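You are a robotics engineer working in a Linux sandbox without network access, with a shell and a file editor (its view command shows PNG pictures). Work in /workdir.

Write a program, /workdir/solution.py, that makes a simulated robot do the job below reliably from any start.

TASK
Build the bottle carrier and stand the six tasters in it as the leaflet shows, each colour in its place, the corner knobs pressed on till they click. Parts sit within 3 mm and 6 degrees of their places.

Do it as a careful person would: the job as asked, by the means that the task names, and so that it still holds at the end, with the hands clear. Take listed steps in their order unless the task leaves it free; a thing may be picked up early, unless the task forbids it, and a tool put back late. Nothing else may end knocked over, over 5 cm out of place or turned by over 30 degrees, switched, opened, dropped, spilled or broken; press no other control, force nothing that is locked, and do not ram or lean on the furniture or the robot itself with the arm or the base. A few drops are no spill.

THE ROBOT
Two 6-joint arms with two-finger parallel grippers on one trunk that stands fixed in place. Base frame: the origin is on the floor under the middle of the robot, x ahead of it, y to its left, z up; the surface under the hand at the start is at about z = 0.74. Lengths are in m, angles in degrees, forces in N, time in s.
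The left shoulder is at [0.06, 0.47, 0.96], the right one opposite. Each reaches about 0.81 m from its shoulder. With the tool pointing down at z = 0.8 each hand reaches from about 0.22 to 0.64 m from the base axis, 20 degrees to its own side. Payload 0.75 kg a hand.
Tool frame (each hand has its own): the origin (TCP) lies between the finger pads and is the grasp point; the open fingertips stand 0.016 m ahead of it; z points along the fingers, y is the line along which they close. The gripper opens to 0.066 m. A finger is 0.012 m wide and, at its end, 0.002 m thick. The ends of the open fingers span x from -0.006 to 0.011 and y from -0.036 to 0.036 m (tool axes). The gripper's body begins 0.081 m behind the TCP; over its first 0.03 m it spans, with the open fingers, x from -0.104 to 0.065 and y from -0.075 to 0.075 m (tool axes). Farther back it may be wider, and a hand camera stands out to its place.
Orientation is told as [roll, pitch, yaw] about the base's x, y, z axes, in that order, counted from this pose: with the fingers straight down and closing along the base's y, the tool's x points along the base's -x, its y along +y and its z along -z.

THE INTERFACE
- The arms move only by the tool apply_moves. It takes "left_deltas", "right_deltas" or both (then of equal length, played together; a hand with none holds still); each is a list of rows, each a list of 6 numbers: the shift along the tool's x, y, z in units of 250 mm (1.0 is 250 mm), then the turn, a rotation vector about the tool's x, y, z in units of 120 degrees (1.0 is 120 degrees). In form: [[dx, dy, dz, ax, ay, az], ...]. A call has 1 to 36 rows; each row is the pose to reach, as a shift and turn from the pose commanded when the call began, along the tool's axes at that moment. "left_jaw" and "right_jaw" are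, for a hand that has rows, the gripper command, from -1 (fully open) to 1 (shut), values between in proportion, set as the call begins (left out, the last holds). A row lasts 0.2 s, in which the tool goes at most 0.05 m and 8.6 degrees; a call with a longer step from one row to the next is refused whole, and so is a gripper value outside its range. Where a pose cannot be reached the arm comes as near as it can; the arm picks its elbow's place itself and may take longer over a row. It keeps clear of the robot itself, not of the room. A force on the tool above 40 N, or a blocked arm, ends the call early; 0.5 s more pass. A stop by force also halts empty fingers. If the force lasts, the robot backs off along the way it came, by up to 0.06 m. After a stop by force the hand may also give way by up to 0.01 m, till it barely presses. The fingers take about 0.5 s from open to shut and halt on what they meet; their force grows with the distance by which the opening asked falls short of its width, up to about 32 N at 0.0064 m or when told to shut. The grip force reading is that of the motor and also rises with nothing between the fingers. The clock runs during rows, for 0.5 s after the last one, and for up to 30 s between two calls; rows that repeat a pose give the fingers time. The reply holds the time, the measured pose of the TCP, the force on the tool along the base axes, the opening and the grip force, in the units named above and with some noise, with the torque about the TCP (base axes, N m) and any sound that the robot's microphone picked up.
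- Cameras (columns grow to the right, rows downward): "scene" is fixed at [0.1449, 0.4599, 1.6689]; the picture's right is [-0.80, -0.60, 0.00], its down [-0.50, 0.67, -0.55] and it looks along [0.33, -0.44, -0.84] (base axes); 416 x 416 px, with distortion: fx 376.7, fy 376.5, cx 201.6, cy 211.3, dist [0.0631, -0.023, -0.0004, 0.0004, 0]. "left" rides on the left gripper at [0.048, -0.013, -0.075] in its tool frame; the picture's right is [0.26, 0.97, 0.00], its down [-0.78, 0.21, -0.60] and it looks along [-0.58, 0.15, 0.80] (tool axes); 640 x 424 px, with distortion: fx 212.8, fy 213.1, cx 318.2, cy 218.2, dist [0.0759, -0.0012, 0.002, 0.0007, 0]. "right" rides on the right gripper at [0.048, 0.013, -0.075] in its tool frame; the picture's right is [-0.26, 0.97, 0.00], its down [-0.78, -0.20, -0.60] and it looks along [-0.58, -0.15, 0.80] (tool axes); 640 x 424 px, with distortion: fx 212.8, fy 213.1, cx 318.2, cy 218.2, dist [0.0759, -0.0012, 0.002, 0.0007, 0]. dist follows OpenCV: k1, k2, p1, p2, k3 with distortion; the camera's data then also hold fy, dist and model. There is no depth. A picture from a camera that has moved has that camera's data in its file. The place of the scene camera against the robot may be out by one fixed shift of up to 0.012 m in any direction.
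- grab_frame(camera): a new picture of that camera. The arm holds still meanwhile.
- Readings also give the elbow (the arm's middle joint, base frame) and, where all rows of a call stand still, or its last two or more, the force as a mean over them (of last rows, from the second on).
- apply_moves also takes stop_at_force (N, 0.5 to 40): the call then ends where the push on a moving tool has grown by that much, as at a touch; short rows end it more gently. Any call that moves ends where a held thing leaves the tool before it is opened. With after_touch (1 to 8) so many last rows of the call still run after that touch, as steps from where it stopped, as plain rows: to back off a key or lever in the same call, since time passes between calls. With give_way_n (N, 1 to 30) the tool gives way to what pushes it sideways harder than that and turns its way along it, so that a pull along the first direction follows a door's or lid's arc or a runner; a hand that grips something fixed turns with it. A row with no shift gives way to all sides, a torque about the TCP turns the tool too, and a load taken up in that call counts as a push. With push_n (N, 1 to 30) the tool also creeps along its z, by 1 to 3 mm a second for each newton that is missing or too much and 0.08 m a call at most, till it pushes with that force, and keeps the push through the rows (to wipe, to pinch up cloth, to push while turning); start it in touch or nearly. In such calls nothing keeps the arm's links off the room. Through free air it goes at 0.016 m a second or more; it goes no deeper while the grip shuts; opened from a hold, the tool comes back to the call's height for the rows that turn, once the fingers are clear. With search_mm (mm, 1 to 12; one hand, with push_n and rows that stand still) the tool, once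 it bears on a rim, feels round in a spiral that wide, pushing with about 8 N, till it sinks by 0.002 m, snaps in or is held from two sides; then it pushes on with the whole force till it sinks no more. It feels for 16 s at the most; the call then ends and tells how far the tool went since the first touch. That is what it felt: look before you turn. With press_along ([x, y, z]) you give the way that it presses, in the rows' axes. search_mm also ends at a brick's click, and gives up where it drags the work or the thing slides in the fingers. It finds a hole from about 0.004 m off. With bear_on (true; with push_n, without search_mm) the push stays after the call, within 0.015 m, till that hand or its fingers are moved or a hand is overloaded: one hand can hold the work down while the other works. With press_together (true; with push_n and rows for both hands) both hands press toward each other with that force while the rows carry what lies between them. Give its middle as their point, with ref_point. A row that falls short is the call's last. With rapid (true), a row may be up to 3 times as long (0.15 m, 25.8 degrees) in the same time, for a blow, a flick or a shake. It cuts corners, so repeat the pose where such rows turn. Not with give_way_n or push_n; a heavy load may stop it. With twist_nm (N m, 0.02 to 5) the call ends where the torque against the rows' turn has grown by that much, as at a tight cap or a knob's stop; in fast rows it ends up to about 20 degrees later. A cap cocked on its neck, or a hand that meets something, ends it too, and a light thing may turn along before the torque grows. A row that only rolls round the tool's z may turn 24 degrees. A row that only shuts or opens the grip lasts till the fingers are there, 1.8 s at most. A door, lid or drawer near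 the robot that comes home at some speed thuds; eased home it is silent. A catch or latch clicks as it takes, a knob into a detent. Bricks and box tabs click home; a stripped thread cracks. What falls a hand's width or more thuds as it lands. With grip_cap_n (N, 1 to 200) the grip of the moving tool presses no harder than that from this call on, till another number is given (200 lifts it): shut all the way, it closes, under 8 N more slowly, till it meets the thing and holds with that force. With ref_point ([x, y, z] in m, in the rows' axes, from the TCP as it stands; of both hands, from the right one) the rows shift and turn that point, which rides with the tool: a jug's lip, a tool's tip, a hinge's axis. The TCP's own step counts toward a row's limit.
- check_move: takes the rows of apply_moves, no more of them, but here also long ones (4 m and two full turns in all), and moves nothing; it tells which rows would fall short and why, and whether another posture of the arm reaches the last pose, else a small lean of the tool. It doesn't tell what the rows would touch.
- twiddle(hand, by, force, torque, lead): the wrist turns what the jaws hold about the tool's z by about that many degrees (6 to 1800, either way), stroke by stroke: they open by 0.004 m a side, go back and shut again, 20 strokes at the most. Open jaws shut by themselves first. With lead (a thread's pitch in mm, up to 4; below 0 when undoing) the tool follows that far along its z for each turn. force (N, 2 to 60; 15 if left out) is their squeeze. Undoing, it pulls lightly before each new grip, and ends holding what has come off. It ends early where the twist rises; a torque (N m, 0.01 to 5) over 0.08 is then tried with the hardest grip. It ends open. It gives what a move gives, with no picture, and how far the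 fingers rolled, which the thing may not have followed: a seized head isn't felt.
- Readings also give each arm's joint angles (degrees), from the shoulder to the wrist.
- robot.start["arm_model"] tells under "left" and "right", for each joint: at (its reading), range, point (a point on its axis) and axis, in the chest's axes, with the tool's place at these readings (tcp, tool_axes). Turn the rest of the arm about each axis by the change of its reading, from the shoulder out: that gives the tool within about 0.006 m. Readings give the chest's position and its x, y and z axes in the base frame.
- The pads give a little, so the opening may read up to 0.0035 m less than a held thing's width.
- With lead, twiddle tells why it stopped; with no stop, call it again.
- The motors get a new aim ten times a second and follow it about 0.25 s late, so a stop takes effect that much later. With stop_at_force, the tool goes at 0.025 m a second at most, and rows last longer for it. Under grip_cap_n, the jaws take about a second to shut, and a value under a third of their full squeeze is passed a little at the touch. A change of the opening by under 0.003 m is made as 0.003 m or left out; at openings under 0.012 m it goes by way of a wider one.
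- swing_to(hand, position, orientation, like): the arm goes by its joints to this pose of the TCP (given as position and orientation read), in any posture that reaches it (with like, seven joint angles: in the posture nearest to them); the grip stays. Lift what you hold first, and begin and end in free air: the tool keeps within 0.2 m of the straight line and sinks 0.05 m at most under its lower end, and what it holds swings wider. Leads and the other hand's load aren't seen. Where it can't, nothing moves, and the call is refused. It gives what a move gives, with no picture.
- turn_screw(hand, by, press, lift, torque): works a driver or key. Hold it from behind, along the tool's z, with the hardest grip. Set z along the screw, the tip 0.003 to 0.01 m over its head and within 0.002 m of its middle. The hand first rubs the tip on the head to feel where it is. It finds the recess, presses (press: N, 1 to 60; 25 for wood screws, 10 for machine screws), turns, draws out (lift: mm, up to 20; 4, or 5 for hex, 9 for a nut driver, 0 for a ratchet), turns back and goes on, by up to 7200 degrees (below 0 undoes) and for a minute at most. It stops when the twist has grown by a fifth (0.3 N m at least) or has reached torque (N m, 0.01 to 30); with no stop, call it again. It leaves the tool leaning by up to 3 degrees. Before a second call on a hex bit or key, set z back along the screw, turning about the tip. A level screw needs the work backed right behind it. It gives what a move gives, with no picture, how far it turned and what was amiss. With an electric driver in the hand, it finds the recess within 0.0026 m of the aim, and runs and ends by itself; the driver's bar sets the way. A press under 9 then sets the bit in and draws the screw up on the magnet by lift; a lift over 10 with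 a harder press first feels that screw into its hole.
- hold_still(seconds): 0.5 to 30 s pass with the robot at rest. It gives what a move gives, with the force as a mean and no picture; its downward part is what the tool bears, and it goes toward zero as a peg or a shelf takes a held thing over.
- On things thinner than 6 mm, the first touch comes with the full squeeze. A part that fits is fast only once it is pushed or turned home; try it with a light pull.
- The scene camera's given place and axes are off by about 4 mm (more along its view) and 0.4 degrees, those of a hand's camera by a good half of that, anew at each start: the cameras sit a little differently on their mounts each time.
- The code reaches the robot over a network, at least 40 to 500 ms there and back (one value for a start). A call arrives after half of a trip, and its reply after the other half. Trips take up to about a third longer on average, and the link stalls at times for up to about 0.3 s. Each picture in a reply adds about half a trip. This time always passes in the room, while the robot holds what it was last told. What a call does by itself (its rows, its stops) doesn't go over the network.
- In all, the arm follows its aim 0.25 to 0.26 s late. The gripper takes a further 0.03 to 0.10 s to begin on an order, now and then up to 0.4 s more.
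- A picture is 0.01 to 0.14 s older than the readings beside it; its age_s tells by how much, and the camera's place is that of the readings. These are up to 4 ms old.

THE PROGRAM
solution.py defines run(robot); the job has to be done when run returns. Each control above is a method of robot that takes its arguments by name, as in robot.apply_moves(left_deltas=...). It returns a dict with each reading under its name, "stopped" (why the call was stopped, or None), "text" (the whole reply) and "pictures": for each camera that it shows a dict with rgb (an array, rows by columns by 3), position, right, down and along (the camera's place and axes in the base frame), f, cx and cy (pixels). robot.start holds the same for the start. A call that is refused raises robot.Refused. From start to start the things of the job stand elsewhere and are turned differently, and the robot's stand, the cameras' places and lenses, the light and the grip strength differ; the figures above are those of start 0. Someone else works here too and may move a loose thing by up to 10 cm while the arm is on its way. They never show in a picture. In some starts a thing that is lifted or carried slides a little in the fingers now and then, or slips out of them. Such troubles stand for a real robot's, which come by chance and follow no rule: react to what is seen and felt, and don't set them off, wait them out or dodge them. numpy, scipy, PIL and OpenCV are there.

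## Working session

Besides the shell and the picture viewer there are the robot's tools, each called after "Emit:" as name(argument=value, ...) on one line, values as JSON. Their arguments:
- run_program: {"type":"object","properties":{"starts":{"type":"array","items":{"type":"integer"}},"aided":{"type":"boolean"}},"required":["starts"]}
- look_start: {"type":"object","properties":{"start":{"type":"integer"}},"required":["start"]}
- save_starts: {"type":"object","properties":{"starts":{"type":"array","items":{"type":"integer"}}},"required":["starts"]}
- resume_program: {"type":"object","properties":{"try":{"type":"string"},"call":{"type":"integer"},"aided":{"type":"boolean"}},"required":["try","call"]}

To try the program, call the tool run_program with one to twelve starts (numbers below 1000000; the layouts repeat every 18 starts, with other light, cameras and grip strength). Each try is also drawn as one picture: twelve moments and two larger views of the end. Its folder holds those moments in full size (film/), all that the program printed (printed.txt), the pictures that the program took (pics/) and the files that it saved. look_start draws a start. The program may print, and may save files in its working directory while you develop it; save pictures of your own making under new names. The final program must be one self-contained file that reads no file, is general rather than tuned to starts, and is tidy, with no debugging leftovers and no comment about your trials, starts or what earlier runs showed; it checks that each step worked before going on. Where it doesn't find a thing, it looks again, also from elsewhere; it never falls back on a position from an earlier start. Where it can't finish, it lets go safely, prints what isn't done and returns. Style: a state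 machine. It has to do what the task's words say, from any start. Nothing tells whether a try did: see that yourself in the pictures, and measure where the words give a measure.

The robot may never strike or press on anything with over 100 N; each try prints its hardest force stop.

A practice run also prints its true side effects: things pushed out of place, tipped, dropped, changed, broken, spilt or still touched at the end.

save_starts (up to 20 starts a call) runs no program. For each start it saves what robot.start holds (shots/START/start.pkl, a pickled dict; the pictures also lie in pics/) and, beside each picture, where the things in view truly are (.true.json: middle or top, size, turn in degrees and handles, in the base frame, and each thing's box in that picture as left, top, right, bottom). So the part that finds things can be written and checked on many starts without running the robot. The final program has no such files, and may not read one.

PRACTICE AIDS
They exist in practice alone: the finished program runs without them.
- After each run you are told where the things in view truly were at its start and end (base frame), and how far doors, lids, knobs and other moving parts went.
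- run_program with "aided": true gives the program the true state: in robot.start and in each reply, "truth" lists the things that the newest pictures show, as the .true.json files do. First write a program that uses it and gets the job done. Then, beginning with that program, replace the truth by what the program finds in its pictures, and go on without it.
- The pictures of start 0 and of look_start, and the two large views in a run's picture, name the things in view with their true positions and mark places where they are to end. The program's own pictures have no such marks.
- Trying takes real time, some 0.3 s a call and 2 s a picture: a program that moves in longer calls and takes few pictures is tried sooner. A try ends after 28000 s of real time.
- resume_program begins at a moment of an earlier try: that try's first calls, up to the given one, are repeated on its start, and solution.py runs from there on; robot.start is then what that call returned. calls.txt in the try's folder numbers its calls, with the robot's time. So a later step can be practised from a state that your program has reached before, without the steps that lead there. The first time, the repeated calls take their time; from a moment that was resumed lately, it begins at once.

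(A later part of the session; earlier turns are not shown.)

View /workdir/v/a.png

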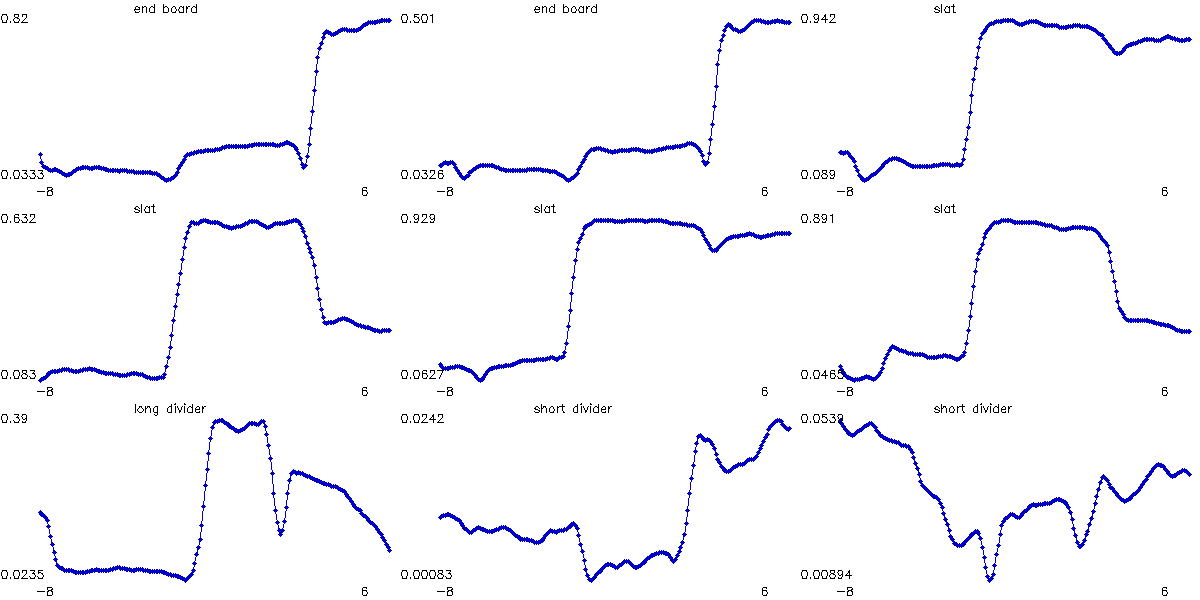

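```bash
cd /workdir; ls dev dev/src; wc -l dev/src/*.py
```

```text
dev:
_state.py
arm.py
b1.py
b2.py
build.sh
c1.py
c2.py
carve.py
f1.py
f2.py
f3.py
f4.py
fits2.pkl
g.npy
hook.py
k1.py
k2.py
k3.py
k4.py
k5.py
k6.py
kin.py
lib.py
m1.py
m2.py
m3.py
mk.py
o1.py
plot.py
r1.py
r2.py
rackshots.pkl
s1.py
s2.py
s3.py
said.sh
show.py
src
t1.py
t2.py
t3.py
t4.py
t5.py
t6.py
t7.py
t8.py
t9.py
t_base.py
t_bevel.py
t_fb.py
t_find.py
t_hand.py
t_knob.py
util.py
v_knob.py
vis.py
w0.pkl
w1.pkl
w10.pkl
w11.pkl
w13.pkl
w14.pkl
w15.pkl
w16.pkl
w17.pkl
w2.pkl
w3.pkl
w4.pkl
w5.pkl
w6.pkl
w7.pkl
w8.pkl
w9.pkl
x_all.py
x_boards.py
x_drag.py
x_peck.py
x_survey.py

dev/src:
10_geometry.py
20_shapes.py
30_vision.py
40_arm.py
50_calibration.py
60_finding.py
70_planning.py
80_job.py
  101 dev/src/10_geometry.py
  204 dev/src/20_shapes.py
  211 dev/src/30_vision.py
  231 dev/src/40_arm.py
   70 dev/src/50_calibration.py
  216 dev/src/60_finding.py
  216 dev/src/70_planning.py
  336 dev/src/80_job.py
 1585 total
```

```bash
cd /workdir; cat dev/src/10_geometry.py dev/src/20_shapes.py
```

```text
"""Builds the bottle carrier and stands the six tasters in it.

Everything is found with the hand cameras, by fitting the edges of shape models to the pictures.
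The carrier's base serves as the gauge on which each arm learns the errors of its own readings.
Poses are 4 x 4 matrices in the base frame; lengths are in m and angles in rad.
"""
from collections import namedtuple
from copy import copy
from functools import cached_property
from itertools import product

import cv2
import numpy as np
from scipy import ndimage
from scipy.optimize import least_squares
from scipy.spatial.transform import Rotation

MM = 1e-3
DEG = np.pi / 180
TABLE = 0.74
X, Y, Z = 0, 1, 2
UP = np.array([0.0, 0.0, 1.0])


class Trouble(Exception):
    """A step did not work out."""


# ---------------------------------------------------------------- poses

def frame(rotation=np.eye(3), position=(0, 0, 0)):
    rotation, position = np.asarray(rotation, float), np.asarray(position, float)
    pose = np.zeros(np.broadcast_shapes(rotation.shape[:-2], position.shape[:-1]) + (4, 4))
    pose[..., :3, :3], pose[..., :3, 3], pose[..., 3, 3] = rotation, position, 1
    return pose


def shift(x=0, y=0, z=0):
    return frame(position=np.stack(np.broadcast_arrays(x, y, z), -1))


def turn(axis, angle):
    pose = frame(position=np.zeros(np.shape(angle) + (3,)))
    i, j = (axis + 1) % 3, (axis + 2) % 3
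    pose[..., i, i] = pose[..., j, j] = np.cos(angle)
    pose[..., j, i], pose[..., i, j] = np.sin(angle), -np.sin(angle)
    return pose


def inverse(pose):
    back = np.swapaxes(pose[..., :3, :3], -1, -2)
    return frame(back, -(back @ pose[..., :3, 3:])[..., 0])


def carry(pose, points):
    """The points, given in the pose's frame, in the outer frame."""
    return points @ np.swapaxes(pose[..., :3, :3], -1, -2) + pose[..., None, :3, 3]


def motion(vector):
    """The pose for a shift and a rotation vector."""
    vector = np.array(vector, float)
    return frame(Rotation.from_rotvec(vector[..., 3:]).as_matrix(), vector[..., :3])


def gap(start, end):
    """Shift and rotation vector from one pose to another, in the axes of the first."""
    step = inverse(start) @ end
    return np.concatenate([step[..., :3, 3], Rotation.from_matrix(step[..., :3, :3]).as_rotvec()], -1)


def unit(vector):
    return vector / np.maximum(np.linalg.norm(vector, axis=-1, keepdims=True), 1e-12)


def along(axis, position):
    """A pose at the position whose z is the given axis."""
    axis = unit(np.asarray(axis, float))
    first = unit(np.cross(np.eye(3)[np.abs(axis).argmin()], axis))
    return frame(np.column_stack([first, np.cross(axis, first), axis]), position)


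def on_table(x, y, yaw=0):
    return shift(x, y, TABLE) @ turn(Z, yaw)


def heading(pose):
    return np.arctan2(pose[1, 0], pose[0, 0])


def distance(first, second):
    return np.linalg.norm(first[..., :3, 3] - second[..., :3, 3], axis=-1)


def spread(shifts, turns):
    """Six standard deviations from mm and degrees, each given as one number or three."""
    return np.r_[np.broadcast_to(shifts, 3) * MM, np.broadcast_to(turns, 3) * DEG]


DOWN = turn(Y, np.pi)


# ---------------------------------------------------------------- shapes

class Boxes:
    """A solid made of boxes, each given as (x0, x1, y0, y1, z0, z1) in mm."""

    def __init__(self, boxes):
        self.low, self.high = np.sort(np.reshape(boxes, (-1, 3, 2)) * MM).transpose(2, 0, 1)
        self.half = self.high.max(0)
        self.radius = np.linalg.norm(np.maximum(-self.low, self.high), axis=1).max()

    @cached_property
    def edges(self):
        points, tangents = [], []
        for low, high, (a, u, v) in ((l, h, e) for l, h in zip(self.low, self.high)
                                     for e in product(range(3), (0, 1), (0, 1))):
            b, c = (a + 1) % 3, (a + 2) % 3
            count = max(1, round((high[a] - low[a]) / (2.5 * MM)))
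            share = np.zeros((count, 3))
            share[:, a], share[:, b], share[:, c] = (np.arange(count) + 0.5) / count, u, v
            line = low + share * (high - low)
            probes = [0.2 * MM * (i * np.eye(3)[b] + j * np.eye(3)[c]) for i in (-1, 1) for j in (-1, 1)]
            line = line[sum(self.clearance(line + probe) < 0 for probe in probes) == 1]
            points.append(line)
            tangents.append(np.tile(np.eye(3)[a], (len(line), 1)))
        return np.vstack(points), np.vstack(tangents)

    @property
    def skin(self):
        return self.edges[0][::3]

    def outline(self, eye):
        """Points and tangents of the edges that may show from the eye."""
        return self.edges

    def hides(self, points, eye):
        way = eye - points
        way = np.where(np.abs(way) < 1e-9, 1e-9, way)[:, None]
        first = (self.low + 0.05 * MM - points[:, None]) / way
        last = (self.high - 0.05 * MM - points[:, None]) / way
        enter, leave = np.minimum(first, last).max(2), np.maximum(first, last).min(2)
        return ((enter < leave) & (leave > 0) & (enter < 1)).any(1)

    def clearance(self, points):
        nearest = np.inf
        for low, high in zip(self.low, self.high):
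            out = np.maximum(low - points, points - high)
            nearest = np.minimum(nearest, np.linalg.norm(np.maximum(out, 0), axis=-1) + np.minimum(out.max(-1), 0))
        return nearest


class Lathe:
    """A solid turned about z, given as (radius, z, whether that ring shows as a line) in mm, bottom first."""

    def __init__(self, rings):
        radii, heights, lines = np.transpose(rings)
        self.radii, self.heights, self.lines = radii * MM, heights * MM, lines > 0
        self.half = np.array([self.radii.max(), self.radii.max(), self.heights[-1]])
        self.radius = np.hypot(self.radii, self.heights).max()

    @cached_property
    def plain(self):
        """The same solid, showing its silhouette only."""
        return Lathe(np.transpose([self.radii / MM, self.heights / MM, 0 * self.radii]))

    @cached_property
    def skin(self):
        angle, z = np.meshgrid(np.arange(12) * 30 * DEG, np.linspace(self.heights[0], self.heights[-1], 9))
        r = np.interp(z, self.heights, self.radii)
        return np.stack([r * np.cos(angle), r * np.sin(angle), z], -1).reshape(-1, 3)

    def outline(self, eye):
        """Points and tangents of the silhouette and of the rings that may show from the eye."""
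        r, z = self.radii, self.heights
        dr, dz = np.diff(r), np.diff(z)
        bearing, away = np.arctan2(eye[1], eye[0]), np.hypot(eye[0], eye[1]) + 1e-9
        limit = (r[:-1] + dr * (eye[2] - z[:-1]) / dz) / away
        points, tangents = [], []
        for i in np.flatnonzero(np.abs(limit) < 1):
            count = max(1, round(np.hypot(dr[i], dz[i]) / (2 * MM)))
            for angle in bearing + np.arccos(limit[i]) * np.array([-1, 1]):
                out = np.array([np.cos(angle), np.sin(angle), 0])
                step = dr[i] * out + dz[i] * UP
                points.append(r[i] * out + z[i] * UP + np.outer((np.arange(count) + 0.5) / count, step))
                tangents.append(np.tile(unit(step), (count, 1)))
        limit = np.r_[2 * np.sign(eye[2] - z[0]), limit, 2 * np.sign(z[-1] - eye[2])]
        for i in range(len(r)):
            angle = np.linspace(0, 2 * np.pi, round(np.pi * r[i] / MM), endpoint=False)
            if not self.lines[i]:
                facing = np.cos(angle - bearing)
                angle = angle[(facing > limit[i]) != (facing > limit[i + 1])]
            out = np.column_stack([np.cos(angle), np.sin(angle), 0 * angle])
            points.append(r[i] * out + z[i] * UP)
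            tangents.append(np.cross(UP, out))
        return np.vstack(points), np.vstack(tangents)

    def hides(self, points, eye):
        way = unit(eye - points)
        middle = -(points * way).sum(1, keepdims=True)
        steps = np.maximum(middle + np.linspace(-self.radius, self.radius, 48), 0)
        return (self.clearance(points[:, None] + steps[..., None] * way[:, None]) < -0.15 * MM).any(1)

    def clearance(self, points):
        z = points[..., 2]
        side = np.hypot(points[..., 0], points[..., 1]) - np.interp(z, self.heights, self.radii)
        end = np.maximum(self.heights[0] - z, z - self.heights[-1])
        return np.hypot(np.maximum(side, 0), np.maximum(end, 0)) + np.minimum(np.maximum(side, end), 0)


class Group:
    """Several shapes that move as one, each given with its pose."""

    def __init__(self, members):
        self.members = members
        self.skin = np.vstack([carry(pose, shape.skin) for shape, pose in members])

    def outline(self, eye):
        parts = [(shape.outline(carry(inverse(pose), eye[None])[0]), pose) for shape, pose in self.members]
        return (np.vstack([carry(pose, points) for (points, _), pose in parts]),
                np.vstack([tangents @ pose[:3, :3].T for (_, tangents), pose in parts]))

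    def hides(self, points, eye):
        return hidden(points, eye, self.members)


def hidden(points, eye, solids):
    """Which of the points one of the solids, each given with its pose, hides from the eye."""
    covered = np.zeros(len(points), bool)
    for shape, pose in solids:
        local, origin = carry(inverse(pose), points), carry(inverse(pose), eye[None])[0]
        passing = np.linalg.norm(np.cross(unit(local - origin), origin), axis=1) < shape.radius
        covered[passing] |= shape.hides(local[passing], origin)
    return covered


class Wires:
    """Straight edges, each given by its two ends."""

    def __init__(self, ends):
        self.edges = (np.vstack([np.linspace(a, b, 24) for a, b in ends]),
                      np.repeat(unit(ends[:, 1] - ends[:, 0]), 24, axis=0))

    def outline(self, eye):
        return self.edges

    def hides(self, points, eye):
        return np.zeros(len(points), bool)


def mirrored(*boxes):
    """The boxes in all four quadrants."""
    return [(i * x0, i * x1, j * y0, j * y1, z0, z1)
            for x0, x1, y0, y1, z0, z1 in boxes for i in (-1, 1) for j in (-1, 1)]


def plank(length, thickness, height):
    return -length / 2, length / 2, -thickness / 2, thickness / 2, -height / 2, height / 2


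# The origins of base, tray and rack lie on the table under their middles; the parts have theirs in their middle.
FLOOR, POST_TOP = 13.7 * MM, 74 * MM
BASE = Boxes([(-93, 93, -66.5, 66.5, 0, 13.5)] + mirrored(
    (76.35, 90.7, 49.8, 64.2, 13.5, 74), (70.8, 76.35, 57.9, 64.2, 13.5, 74),
    (84.4, 90.7, 44.2, 49.8, 13.5, 74), (70.8, 77, 44.2, 50.5, 13.5, 74), (68, 76.5, 2.2, 6.6, 13.5, 18)))
POSTS = shift(*np.array(list(product((-80.7, 80.7), (-54.2, 54.2)))).T * MM)
PEG = Lathe([(4, 0, 1), (4, 10, 1)])
SLAT = Boxes([plank(151, 6, 30)])
END_BOARD = Boxes([plank(98, 6, 60)])
LONG_DIVIDER = Boxes([(-76.5, 76.5, -2, 2, -22, 0), (-76.5, -29, -2, 2, 0, 22), (-23.5, 23.5, -2, 2, 0, 22),
                      (29, 76.5, -2, 2, 0, 22)])
SHORT_DIVIDER = Boxes([(-50, 50, -2, 2, 0, 22), (-50, -2.7, -2, 2, -22, 0), (2.7, 50, -2, 2, -22, 0)])
KNOB = Lathe([(14, -8, 1), (14, 4, 0), (10.5, 8, 1)])
BOTTLE = Lathe([(20, -48, 1), (22, -45, 0), (22, -22, 1), (22, 11, 1), (21, 17, 0), (18, 25, 0), (12.5, 33.4, 0),
                (13.3, 33.5, 1), (13.3, 48, 1)])
TRAY = Boxes([(-124.5, 124.5, -119.5, 119.5, 0, 10)])
RACK = Boxes([(-95, 95, -164, 164, 0, 10)])
SHAPES = {"slat": SLAT, "long divider": LONG_DIVIDER, "short divider": SHORT_DIVIDER, "end board": END_BOARD,
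          "knob": KNOB, "red bottle": BOTTLE, "yellow bottle": BOTTLE, "green bottle": BOTTLE,
          "base": BASE, "tray": TRAY, "rack": RACK}
RACKED = [(name, shift(y=36 * MM * (place - 4), z=RACK.half[Z] + SHAPES[name].half[Z])) for place, name in enumerate(
    4 * ["slat"] + ["long divider"] + 2 * ["short divider"] + 2 * ["end board"])]

# Finger corners as (x, y beyond half the opening, z) in the tool frame; each group is convex.
FINGER = [np.array(corners) * MM for corners in (
    [(x, y, 15.5) for x in (0.8, 8.7) for y in (0.2, 2.3)]
    + [(x, y, z) for x, z in ((-26, -50), (-26, -55), (20, -42)) for y in (6, 25)],
    [(x, y, z) for x, z in ((20, -40), (26, -43), (28, -48), (27, -54), (22, -60), (-20, -55)) for y in (6, 25.5)],
    [(x, y, z) for x, z in ((22, -58), (28, -73), (28, -80), (-20, -80), (-20, -55)) for y in (7, 25)])]
FINGER_EDGES = np.array([[(9.28, 3.36, 14), (15.91, 16.6, -18)], [(-2.14, 0.21, 13.5), (-23.07, 6, -45)]]) * MM
# The middle of the pads, where a thing is held.
PAD = shift(4.3 * MM, 0, 9 * MM)


def hand_points(opening):
    """Points all over the hand, in the tool frame."""
    sections = ((15.5, 0.8, 8.7, 2.3), (8, -3, 9.5, 5), (0, -6, 10, 8), (-10, -13, 14, 13), (-20, -19, 17, 18),
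                (-32, -23, 21, 23), (-44, -27, 27, 28), (-58, -31, 31, 28))
    fingers = [(x, side * (opening / 2 / MM + y), z) for z, back, front, thick in sections for side in (-1, 1)
               for x in np.linspace(back, front, 3) for y in (thick / 4, thick)]
    rail = product((-43, 0, 39), np.linspace(-82, 82, 9), (-68, -92, -115))
    camera = product((64,), (-38, -13, 13, 38), (-68, -92, -115))
    motor = product((-125, -95, -65), (-29, 0, 29), (-92, -130, -175))
    wrist = product((-40, 0, 40), (-40, 40), (-145, -175, -205, -235))
    return np.array([*fingers, *rail, *camera, *motor, *wrist]) * MM
```

```bash
cd /workdir; cat dev/src/30_vision.py dev/src/40_arm.py
```

```text
# ---------------------------------------------------------------- pictures and shape fitting

Fit = namedtuple("Fit", "pose score count information")
BINS = 12
# Hues, and the saturation from which each of them counts as the colour of a bottle.
VIVID = (5, 12, 16, 20, 33, 36, 41, 47, 55, 70, 160, 170), (0.22, 0.45, 0.55, 1, 1, 0.55, 0.42, 0.33, 0.26, 0.2, 0.16, 1)


def table_grid(step, heights, left=0.66):
    """Points at these heights over the part of the table that the arms can work on, indexed by x, y and height."""
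    axes = np.arange(0.16, 0.80, step), np.arange(-0.56, left, step), TABLE + np.atleast_1d(heights)
    return np.stack(np.meshgrid(*axes, indexing="ij"), -1)


class Shot:
    """A picture of a hand camera, with the arm's joints and opening at that moment."""

    def __init__(self, arm, picture, joints):
        self.arm, self.joints, self.opening = arm, joints, arm.opening
        self.rgb = picture["rgb"]
        self.size = np.array(self.rgb.shape[1::-1])
        self.focal = np.array([picture["f"], picture.get("fy", picture["f"])])
        self.centre = np.array([picture["cx"], picture["cy"]]) - 0.45
        self.lens = np.array(picture.get("dist", np.zeros(5)), float)

    @property
    def pose(self):
        return self.arm.camera(self.joints)

    @property
    def tool(self):
        return self.arm.tool(self.joints)

    @cached_property
    def light(self):
        return (self.rgb.astype(np.float32) / 255) ** 2.2

    @cached_property
    def free(self):
        """Where the fingers don't cover the picture."""
        covered = np.zeros(self.rgb.shape[:2], np.uint8)
        for corners, side in product(FINGER, (-1, 1)):
            corners = (corners + [0, self.opening / 2, 0]) * [1, side, 1]
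            points = np.linspace(corners[:, None], corners[None], 5).reshape(-1, 3)
            points = carry(inverse(self.arm.mount), points)
            hull = cv2.convexHull(self.project(points[points[:, 2] > 5 * MM]).astype(np.float32))
            cv2.fillConvexPoly(covered, np.round(hull).astype(np.int32), 1)
        return cv2.dilate(covered, np.ones((11, 11), np.uint8)) == 0

    @cached_property
    def colours(self):
        """Masks of the colours that matter, judged against the table's grey."""
        rgb = cv2.GaussianBlur(self.rgb.astype(np.float32), (0, 0), 0.7) + 1
        seen, shown = self.sample(rgb, table_grid(0.01, 0))
        grey = seen[shown & (seen.min(-1) > 0.8 * seen.max(-1)) & (seen.max(-1) > 100)]
        white = np.median(grey, axis=0) if len(grey) > 40 else np.full(3, 190)
        hue, saturation, value = cv2.split(cv2.cvtColor(rgb / white.astype(np.float32), cv2.COLOR_RGB2HSV))
        hue = np.where(hue > 330, hue - 360, hue)
        vivid = (value > 0.3) & (saturation > np.interp(hue, *VIVID))
        return {"vivid": vivid, "red": vivid & (hue < 20), "yellow": vivid & (hue > 33) & (hue < 47),
                "green": vivid & (hue > 85),
                "base": (hue > 18) & (hue < 35) & (saturation > 0.24) & (saturation < 0.7) & (value > 0.62),
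                "wood": (hue > 30) & (hue < 65) & (saturation > 0.1) & (value > 0.6) & ~vivid,
                "dark": np.clip((0.85 - value) / 0.35, 0, 1) * (saturation * value < 0.3) * ~vivid,
                "table": (saturation < np.interp(value, (0.8, 1.05), (0.13, 0.06))) & (value > 0.55)}

    def only(self, colour):
        """The same picture with nothing left in it but the mask of one colour."""
        plain = copy(self)
        plain.light = cv2.GaussianBlur(self.colours[colour].astype(np.float32), (0, 0), 1.5)[..., None].repeat(3, 2)
        return plain

    def project(self, points):
        """Pixels of points given in the camera's frame."""
        depth = np.maximum(points[..., 2], MM)
        x, y = np.clip(points[..., 0] / depth, -6, 6), np.clip(points[..., 1] / depth, -6, 6)
        k1, k2, p1, p2, k3 = self.lens
        r = np.minimum(x * x + y * y, 6)
        scale = 1 + r * (k1 + r * (k2 + r * k3))
        return np.stack([x * scale + 2 * p1 * x * y + p2 * (r + 2 * x * x),
                         y * scale + 2 * p2 * x * y + p1 * (r + 2 * y * y)], -1) * self.focal + self.centre

    def shows(self, pixels, border=4):
        inside = ((pixels > border) & (pixels < self.size - 1 - border)).all(-1)
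        return inside & self.at(self.free, pixels)

    def at(self, image, pixels):
        index = np.clip(np.rint(pixels).astype(int), 0, self.size - 1)
        return image[index[..., 1], index[..., 0]]

    def sample(self, image, points):
        """The image's values at points of the room, and whether the picture shows those points."""
        pixels = self.project(carry(inverse(self.pose), points))
        return self.at(image, pixels), self.shows(pixels)

    def contour(self, shape, pose, others=()):
        """The shape's visible edge points, with their pixels and normals in the picture."""
        local = inverse(self.pose) @ pose
        eye = inverse(local)[:3, 3]
        points, tangents = shape.outline(eye)
        pixels = self.project(carry(local, points))
        step = self.project(carry(local, points + 0.1 * MM * tangents)) - pixels
        keep = np.flatnonzero(self.shows(pixels) & (np.linalg.norm(step, axis=1) > 0.02))
        keep = keep[~shape.hides(points[keep], eye)]
        keep = keep[~hidden(carry(pose, points[keep]), self.pose[:3, 3], others)]
        return points[keep], pixels[keep], unit(step[keep])[:, ::-1] * [-1, 1]

    def edges_near(self, pixels, normals, reach):
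        """How far along its normal the likeliest edge lies from each pixel, and how clear it is (0 to 1)."""
        steps = np.arange(-reach - 1, reach + 1.01, 0.5)
        profile = 0
        for aside in (-1.5, 0, 1.5):
            grid = (pixels + aside * normals[:, ::-1] * [-1, 1])[:, None] + steps[:, None] * normals[:, None]
            profile = profile + cv2.remap(self.light, grid.astype(np.float32), None, cv2.INTER_CUBIC,
                                          borderMode=cv2.BORDER_REPLICATE) / 3
        slope = np.linalg.norm(profile[:, 2:] - profile[:, :-2], axis=2)
        slope *= 9 / (profile.mean((1, 2))[:, None] + 0.02) ** 0.55
        before, middle, after = slope[:, :-2], slope[:, 1:-1], slope[:, 2:]
        steps = steps[2:-2]
        merit = np.minimum(middle, 1.5) * np.exp(-0.5 * (steps / (0.6 * reach)) ** 2)
        merit *= (middle >= before) & (middle > after)
        best = np.arange(len(pixels)), merit.argmax(1)
        fine = 0.25 * (before - after)[best] / np.minimum((before - 2 * middle + after)[best], -1e-6)
        return steps[best[1]] + np.clip(fine, -0.5, 0.5), np.minimum(middle[best], 1) * (merit[best] > 0)

    def edge_maps(self):
        """For each direction of the normal, how much nearer each pixel is to such an edge than its surroundings."""
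        image = self.rgb.astype(np.float32)
        dx, dy = cv2.Sobel(image, -1, 1, 0) / 4, cv2.Sobel(image, -1, 0, 1) / 4
        xx, xy, yy = (dx * dx).sum(2), (dx * dy).sum(2), (dy * dy).sum(2)
        size, angle = np.sqrt(xx + yy), 0.5 * np.arctan2(2 * xy, xx - yy)
        strength = size / (size + 20) * self.free
        maps = [cv2.GaussianBlur((strength * np.cos(angle - k * np.pi / BINS) ** 12).astype(np.float32), (0, 0), 1.2)
                for k in range(BINS)]
        return np.array([image - 0.6 * cv2.blur(image, (21, 21)) for image in maps])


def share(shots, colour, points, unless=None):
    """For each point, in what share of the pictures that show it it has the colour; few pictures count for less."""
    total, count = 0, 0.5
    for shot in shots:
        pixels = shot.project(carry(inverse(shot.pose), points))
        shown = shot.shows(pixels) & ~shot.at(shot.colours[unless], pixels) if unless else shot.shows(pixels)
        total, count = total + shot.at(shot.colours[colour], pixels) * shown, count + shown
    return total / count


def fit(shape, pose, shots, doubt, reaches=(4, 3, 2, 2), others=(), expected=None):
    """Moves the shape till its edges lie on those in the pictures.

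    doubt tells how far, in its own axes, the shape may be from the expected pose.
    """
    expected = pose if expected is None else expected
    probes = motion(np.vstack([np.zeros(6), 1e-5 * np.eye(6)]))
    cameras = [inverse(shot.pose) for shot in shots]
    for reach in reaches:
        views = []
        for shot, camera in zip(shots, cameras):
            points, pixels, normals = shot.contour(shape, pose, others)
            if len(points):
                offsets, clarity = shot.edges_near(pixels, normals, reach)
                views.append((shot, camera, points, normals, pixels + offsets[:, None] * normals, clarity))
        if not views:
            return Fit(pose, 0.0, 0, np.zeros((6, 6)))
        clarity = np.concatenate([view[-1] for view in views])
        for _ in range(3):
            misses = np.hstack([((shot.project(carry(camera @ pose @ probes, points)) - goals) * normals).sum(-1)
                                for shot, camera, points, normals, goals, _ in views])
            slopes = (misses[1:] - misses[0]) / 1e-5
            weighted = slopes * clarity / (1 + (misses[0] / (0.22 * reach)) ** 2) * (2 / reach) ** 2
            information = weighted @ slopes.T
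            pull = weighted @ misses[0] + gap(expected, pose) / doubt ** 2
            pose = pose @ motion(-np.linalg.solve(information + np.diag(doubt ** -2), pull))
    return Fit(pose, (clarity * (np.abs(misses[0]) < 0.9)).mean(), len(clarity), information)


def search(shape, pose, shots, axes, others=(), best=3):
    """The likeliest poses on a grid about this one; axes maps each axis of a motion to its trial values."""
    grid = np.zeros([len(values) for values in axes.values()] + [6])
    for axis, values in zip(axes, np.meshgrid(*axes.values(), indexing="ij")):
        grid[..., axis] = values
    poses = pose @ motion(grid.reshape(-1, 6))
    merit = np.zeros(len(poses))
    for shot in shots:
        points, _, normals = shot.contour(shape, pose, others)
        every = max(1, len(points) // 200)
        points, normals = points[::every], normals[::every]
        bins = np.rint(np.arctan2(normals[:, 1], normals[:, 0]) / np.pi * BINS).astype(int) % BINS
        pixels = shot.project(carry(inverse(shot.pose) @ poses, points))
        index = np.clip(np.rint(pixels).astype(int), 0, shot.size - 1)
        merit += every * (shot.edge_maps()[bins, index[..., 1], index[..., 0]] * shot.shows(pixels)).sum(1)
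    peaks = np.flatnonzero(merit >= ndimage.maximum_filter(merit.reshape(grid.shape[:-1]), 3).ravel())
    return poses[peaks[np.argsort(-merit[peaks])[:best]]]


def span(limit, step):
    count = round(limit / step)
    return np.arange(-count, count + 1) * step


def best_of(fits):
    return max(fits, key=lambda found: found.score * found.count / (found.count + 30))


def clearest(shots, shape, pose, count):
    """The pictures that show the most of the shape."""
    def seen(shot):
        return shot.sample(shot.free, carry(pose, shape.skin))[1].mean() ** 2 / distance(shot.pose, pose)
    return sorted(shots, key=seen)[-count:]


# ---------------------------------------------------------------- the arms

UPPER_ARM, FOREARM, HAND, BEND = np.hypot(0.3, 0.06), 0.3, 0.1997, np.arctan2(0.06, 0.3)
LOWEST = np.array([-120, -70, 27, -150, 14, -168]) * DEG
HIGHEST = np.array([120, 66, 165, 150, 120, 168]) * DEG
CHANCE = np.random.default_rng(0)
OPEN, REACH, OVERHEAD = 0.066, 0.598, TABLE + 0.135
# How far joint offsets, the shoulder's place and the camera's seat may be from what the readings assume.
ERROR_DOUBT = np.r_[np.array([0.7, 0.5, 0.5, 2.5, 2.5, 2.5]) * DEG, np.array([8, 3, 3]) * MM, spread(2.5, 0.25)]


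class Arm:
    """One arm: its kinematics, the errors of its readings, and moves that allow for sag and friction."""

    def __init__(self, robot, side):
        self.robot, self.side = robot, side
        self.sign = 1 if side == "left" else -1
        self.shoulder = np.array([0.06, 0.47 * self.sign, 0.96])
        self.seat = shift(47.7 * MM, -12.6 * MM * self.sign, -75.1 * MM) \
            @ turn(Z, (90.04 - 14.82 * self.sign) * DEG) @ turn(X, -36.62 * DEG)
        self.parking = shift(0.24, self.shoulder[Y], 1.04) @ DOWN
        self.errors = np.zeros(15)
        self.sag_error, self.lag_error = np.zeros((2, 6))
        self.camera_offsets = []
        self.aim = None
        self.note(robot.start)

    # ---- kinematics

    def forward(self, joints):
        waist, shoulder, elbow, twist, pitch, roll = np.moveaxis(joints, -1, 0)
        return (shift(*self.shoulder) @ turn(Z, waist) @ turn(Y, shoulder + BEND) @ shift(z=UPPER_ARM)
                @ turn(Y, elbow - BEND) @ shift(z=FOREARM) @ turn(Z, twist) @ turn(Y, pitch) @ turn(Z, roll)
                @ shift(z=HAND))

    def backward(self, pose):
        x, y, z = np.moveaxis(pose[..., :3, 3] - HAND * pose[..., :3, 2] - self.shoulder, -1, 0)
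        bend = np.arccos(np.clip((x * x + y * y + z * z - UPPER_ARM ** 2 - FOREARM ** 2)
                                 / (2 * UPPER_ARM * FOREARM), -1, 1))
        waist = np.arctan2(y, x)
        lean = np.arctan2(np.hypot(x, y), z) - np.arctan2(FOREARM * np.sin(bend), UPPER_ARM + FOREARM * np.cos(bend))
        rest = inverse(turn(Z, waist) @ turn(Y, lean + bend)) @ pose
        return np.stack([waist, lean - BEND, bend + BEND, np.arctan2(rest[..., 1, 2], rest[..., 0, 2]),
                         np.arccos(np.clip(rest[..., 2, 2], -1, 1)), np.arctan2(rest[..., 2, 1], -rest[..., 2, 0])], -1)

    def tool(self, joints=None):
        """Where the tool truly is at these joint readings."""
        return shift(*self.errors[6:9]) @ self.forward((self.joints if joints is None else joints) + self.errors[:6])

    @property
    def mount(self):
        return self.seat @ motion(self.errors[9:])

    def camera(self, joints):
        return self.tool(joints) @ self.mount

    def solve(self, pose):
        """The joint readings at which the tool is truly at the pose."""
        return self.backward(shift(*-self.errors[6:9]) @ pose) - self.errors[:6]

    def leeway(self, pose):
        """How far the joints stay from their limits at the pose; below 0 it is out of reach."""
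        joints = self.solve(pose)
        return np.minimum(joints - LOWEST, HIGHEST - joints).min(-1)

    def stretch(self, pose):
        """The way from the shoulder to the wrist at the pose."""
        return pose[..., :3, 3] - HAND * pose[..., :3, 2] - self.shoulder - self.errors[6:9]

    def raised(self, pose, heights):
        """The pose lifted by the heights, and drawn in where the arm is too short for that."""
        poses = shift(z=heights) @ pose
        way = self.stretch(poses)
        most = np.maximum(REACH, np.linalg.norm(self.stretch(pose), axis=-1)) ** 2 - way[..., Z] ** 2
        keep = np.minimum(np.sqrt(np.maximum(most, 0)) / np.hypot(way[..., X], way[..., Y]), 1)
        return shift((keep - 1) * way[..., X], (keep - 1) * way[..., Y]) @ poses

    def viewpoint(self, point, away, yaw, lean=0, sway=0):
        """A tool pose that points at the point from that far away, leaning outward no more than the reach asks."""
        outward = np.arctan2(*(point - self.shoulder)[1::-1])
        roll = np.clip((yaw - outward + np.pi) % (2 * np.pi) - np.pi, -150 * DEG, 150 * DEG)
        poses = (shift(*point) @ turn(Z, outward) @ turn(Y, -np.linspace(lean, 60 * DEG, 25)) @ turn(X, sway)
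                 @ turn(Z, roll) @ DOWN @ shift(z=-away))
        reachable = np.flatnonzero(self.leeway(poses) > 3 * DEG)
        return poses[reachable[0]] if len(reachable) else None

    def sag(self, joints):
        """How far the joints hang beyond their aim, and how far friction lets them trail it."""
        reach = UPPER_ARM * np.sin(joints[1] + BEND) + FOREARM * np.sin(joints[1] + joints[2])
        lever = (turn(Y, joints[1] + joints[2]) @ turn(Z, joints[3]) @ turn(Y, joints[4]))[0, 2]
        return (np.array([0, 2.3 * reach, 0.4, 0, 0.37 * lever, 0]) * DEG + self.sag_error,
                np.array([0.24, 1.5 * reach, 0.33, 0.1, 0.1, 0.27]) * DEG + self.lag_error)

    # ---- readings and pictures

    def note(self, reply):
        self.reply = reply
        turned = Rotation.from_euler("xyz", reply[self.side + "_orientation"], degrees=True).as_matrix()
        self.read = frame(turned, reply[self.side + "_position"]) @ DOWN
        self.joints = self.backward(self.read)
        self.opening = reply[self.side + "_gripper_width"]

    def picture(self):
        picture = self.robot.grab_frame(camera=self.side)["pictures"][self.side]
        axes = Rotation.from_matrix(np.transpose([picture["right"], picture["down"], picture["along"]]))
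        read = frame(axes.as_matrix(), picture["position"]) @ inverse(self.seat)
        self.camera_offsets.append(self.read[:3, 3] - read[:3, 3])
        return Shot(self, picture, self.backward(shift(*np.median(self.camera_offsets, axis=0)) @ read))

    # ---- moves

    def swing(self, joints):
        """Goes to the joints in one sweep, which also tells the motors' aim again."""
        self.aim = joints - self.sag(joints)[0]
        pose = self.forward(self.aim)
        angles = Rotation.from_matrix((pose @ DOWN)[:3, :3]).as_euler("xyz", degrees=True)
        posture = np.insert(joints / DEG * [-self.sign, 1, 1, -self.sign, 1, -self.sign], 2, 0)
        self.note(self.robot.swing_to(hand=self.side, position=pose[:3, 3].tolist(),
                                      orientation=angles.tolist(), like=posture.tolist()))

    def send(self, aims, **options):
        """Gives the motors these aims, one row or more for each."""
        path = [self.aim]
        for aim in aims:
            step = gap(self.forward(path[-1]), self.forward(aim))
            count = int(max(np.linalg.norm(step[:3]) / 0.046, np.linalg.norm(step[3:]) / (8 * DEG))) + 1
            path += list(np.linspace(path[-1], aim, count + 1)[1:])
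        for first in range(1, len(path), 36):
            part = np.array(path[first:first + 36])
            rows = gap(self.forward(self.aim), self.forward(part)) / np.repeat([0.25, 120 * DEG], 3)
            self.note(self.robot.apply_moves(**{self.side + "_deltas": rows.tolist()}, **options))
            self.aim = self.joints if self.reply["stopped"] else part[-1]
            if self.reply["stopped"]:
                raise Trouble(f"the {self.side} arm was stopped: {self.reply['stopped']}")

    def follow(self, path, learn=True, **options):
        """Goes through the joint readings of the path, then centres the aims in the friction band."""
        aims, last, way = [], self.joints, np.zeros(6)
        for joints in path:
            moving = np.abs(joints - last) > 0.02 * DEG
            way, last = np.where(moving, np.sign(joints - last), way), np.where(moving, joints, last)
            sag, lag = self.sag(joints)
            aims.append(np.where(way, joints - sag + way * lag, self.aim))
        self.send(aims + 2 * aims[-1:] + [aims[-1] - way * lag], **options)
        if learn:
            miss = np.clip(self.joints - path[-1], -0.5 * DEG, 0.5 * DEG)
            self.sag_error += 0.15 * miss * np.abs(way)
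            self.lag_error -= 0.07 * miss * way

    def line(self, goal, pace=0.02, **options):
        """Moves the tool straight to the goal, by pace in each row."""
        start = self.tool()
        step = gap(start, goal)
        count = int(max(np.linalg.norm(step[:3]), np.linalg.norm(step[3:]) * 0.2) / pace) + 1
        poses = start @ motion(np.outer(np.arange(1, count + 1) / count, step))
        if self.leeway(poses).min() < -6 * DEG:
            raise Trouble(f"the {self.side} arm can't reach along the line")
        self.follow(self.solve(poses), **options)

    def settle(self, goal, tolerance):
        """Moves straight to the goal, and again while the pads are farther from it than the tolerance."""
        for _ in range(4):
            self.line(goal, pace=0.012)
            if distance(self.tool() @ PAD, goal @ PAD) < tolerance:
                return

    def way_up(self, pose, points):
        """Joint readings that take the points, which ride with the tool, from the pose to above everything."""
        height = max(OVERHEAD - carry(pose, points)[:, Z].min(), 0)
        return self.solve(self.raised(pose, np.linspace(0, height, int(height / 0.025) + 2)))

    def travel(self, goal, load=np.zeros((0, 3))):
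        """Goes up, over everything and down to the goal; load holds points of a held thing in the tool frame."""
        points = np.vstack([hand_points(OPEN), load])
        up, down = self.way_up(self.tool(), points), self.way_up(goal, points)[::-1]
        count = int(np.abs((down[0] - up[-1]) * [2, 2, 1.6, 1, 1, 0.9]).max() / (6 * DEG)) + 3
        across = up[-1] + np.outer(0.5 - 0.5 * np.cos(np.linspace(0, np.pi, count)), down[0] - up[-1])[1:-1]
        for _ in range(3):
            lowest = carry(self.tool(across), points)[..., Z].min(-1)
            across[:, 1] -= np.maximum(OVERHEAD - lowest, 0) / 0.5
        self.follow(np.vstack([up[1:], across, down]))

    def jaws(self, opening, **options):
        """Opens the fingers to a width or, with 0, grips; returns the opening reached."""
        command = {self.side + "_deltas": [[0] * 6] * 3, self.side + "_jaw": float(1 - 2 * min(opening / OPEN, 1))}
        self.note(self.robot.apply_moves(**command, **options))
        return self.opening

    def crossing(self, entry, point):
        """How the joints' errors show at a point of the tool, once the shoulder has dipped it to the entry's height.

        Returns the joints at the entry pose, how the point rises with each, and its six errors for each.
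        """
        target = self.solve(entry)
        slopes = gap(self.tool(target) @ point, self.tool(target + 1e-4 * np.eye(6)) @ point) / 1e-4
        rise = slopes[:, :3] @ (entry @ point)[Z, :3]
        return target, rise, slopes - np.outer(rise / rise[1], slopes[1])

    def poised(self, entry, point, tolerance):
        target, _, slopes = self.crossing(entry, point)
        return np.linalg.norm((self.joints - target) @ slopes / tolerance) < 1

    def take_aim(self, entry, point, tolerance, lift):
        """Poises the tool over the entry pose, so that a dip of the shoulder alone takes the point through it.

        Only the waist turns smoothly; the other joints move in small jumps, so they are drawn back and set anew
        till they happen to stop well. tolerance is the error allowed in each of the point's six axes.
        """
        target, rise, slopes = self.crossing(entry, point)
        slopes, joint_axes = slopes / tolerance, np.eye(6)
        above = target + joint_axes[1] * lift / rise[1]
        if np.abs(self.joints - above).max() > 0.6 * DEG:
            self.follow([above + joint_axes[1] * 4 * MM / rise[1], above])
        for count in range(12):
            miss = (self.joints - target) @ slopes
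            if np.linalg.norm(miss) < 1 + count / 24:
                return
            cures = []
            for joint in (0, 2, 3, 4, 5):
                free = sorted({0, joint})
                step = np.linalg.lstsq(slopes[free].T, -miss, rcond=None)[0] @ joint_axes[free]
                cures.append((np.linalg.norm(miss + step @ slopes) + 0.45 * (joint > 0), joint, step))
            _, joint, step = min(cures, key=lambda cure: cure[0])
            back = joint_axes[joint] * np.sign(rise[joint]) * CHANCE.uniform(0.7, 1.3) * DEG * (joint > 0)
            self.follow([self.joints + step + back, self.joints + step])

    def dip(self, depth, point):
        """Lowers a point of the tool by the shoulder alone."""
        rise = self.crossing(self.tool(), point)[1][1]
        self.follow(self.joints - np.outer(np.linspace(0, depth, 6)[1:] / rise, np.eye(6)[1]), learn=False)
```

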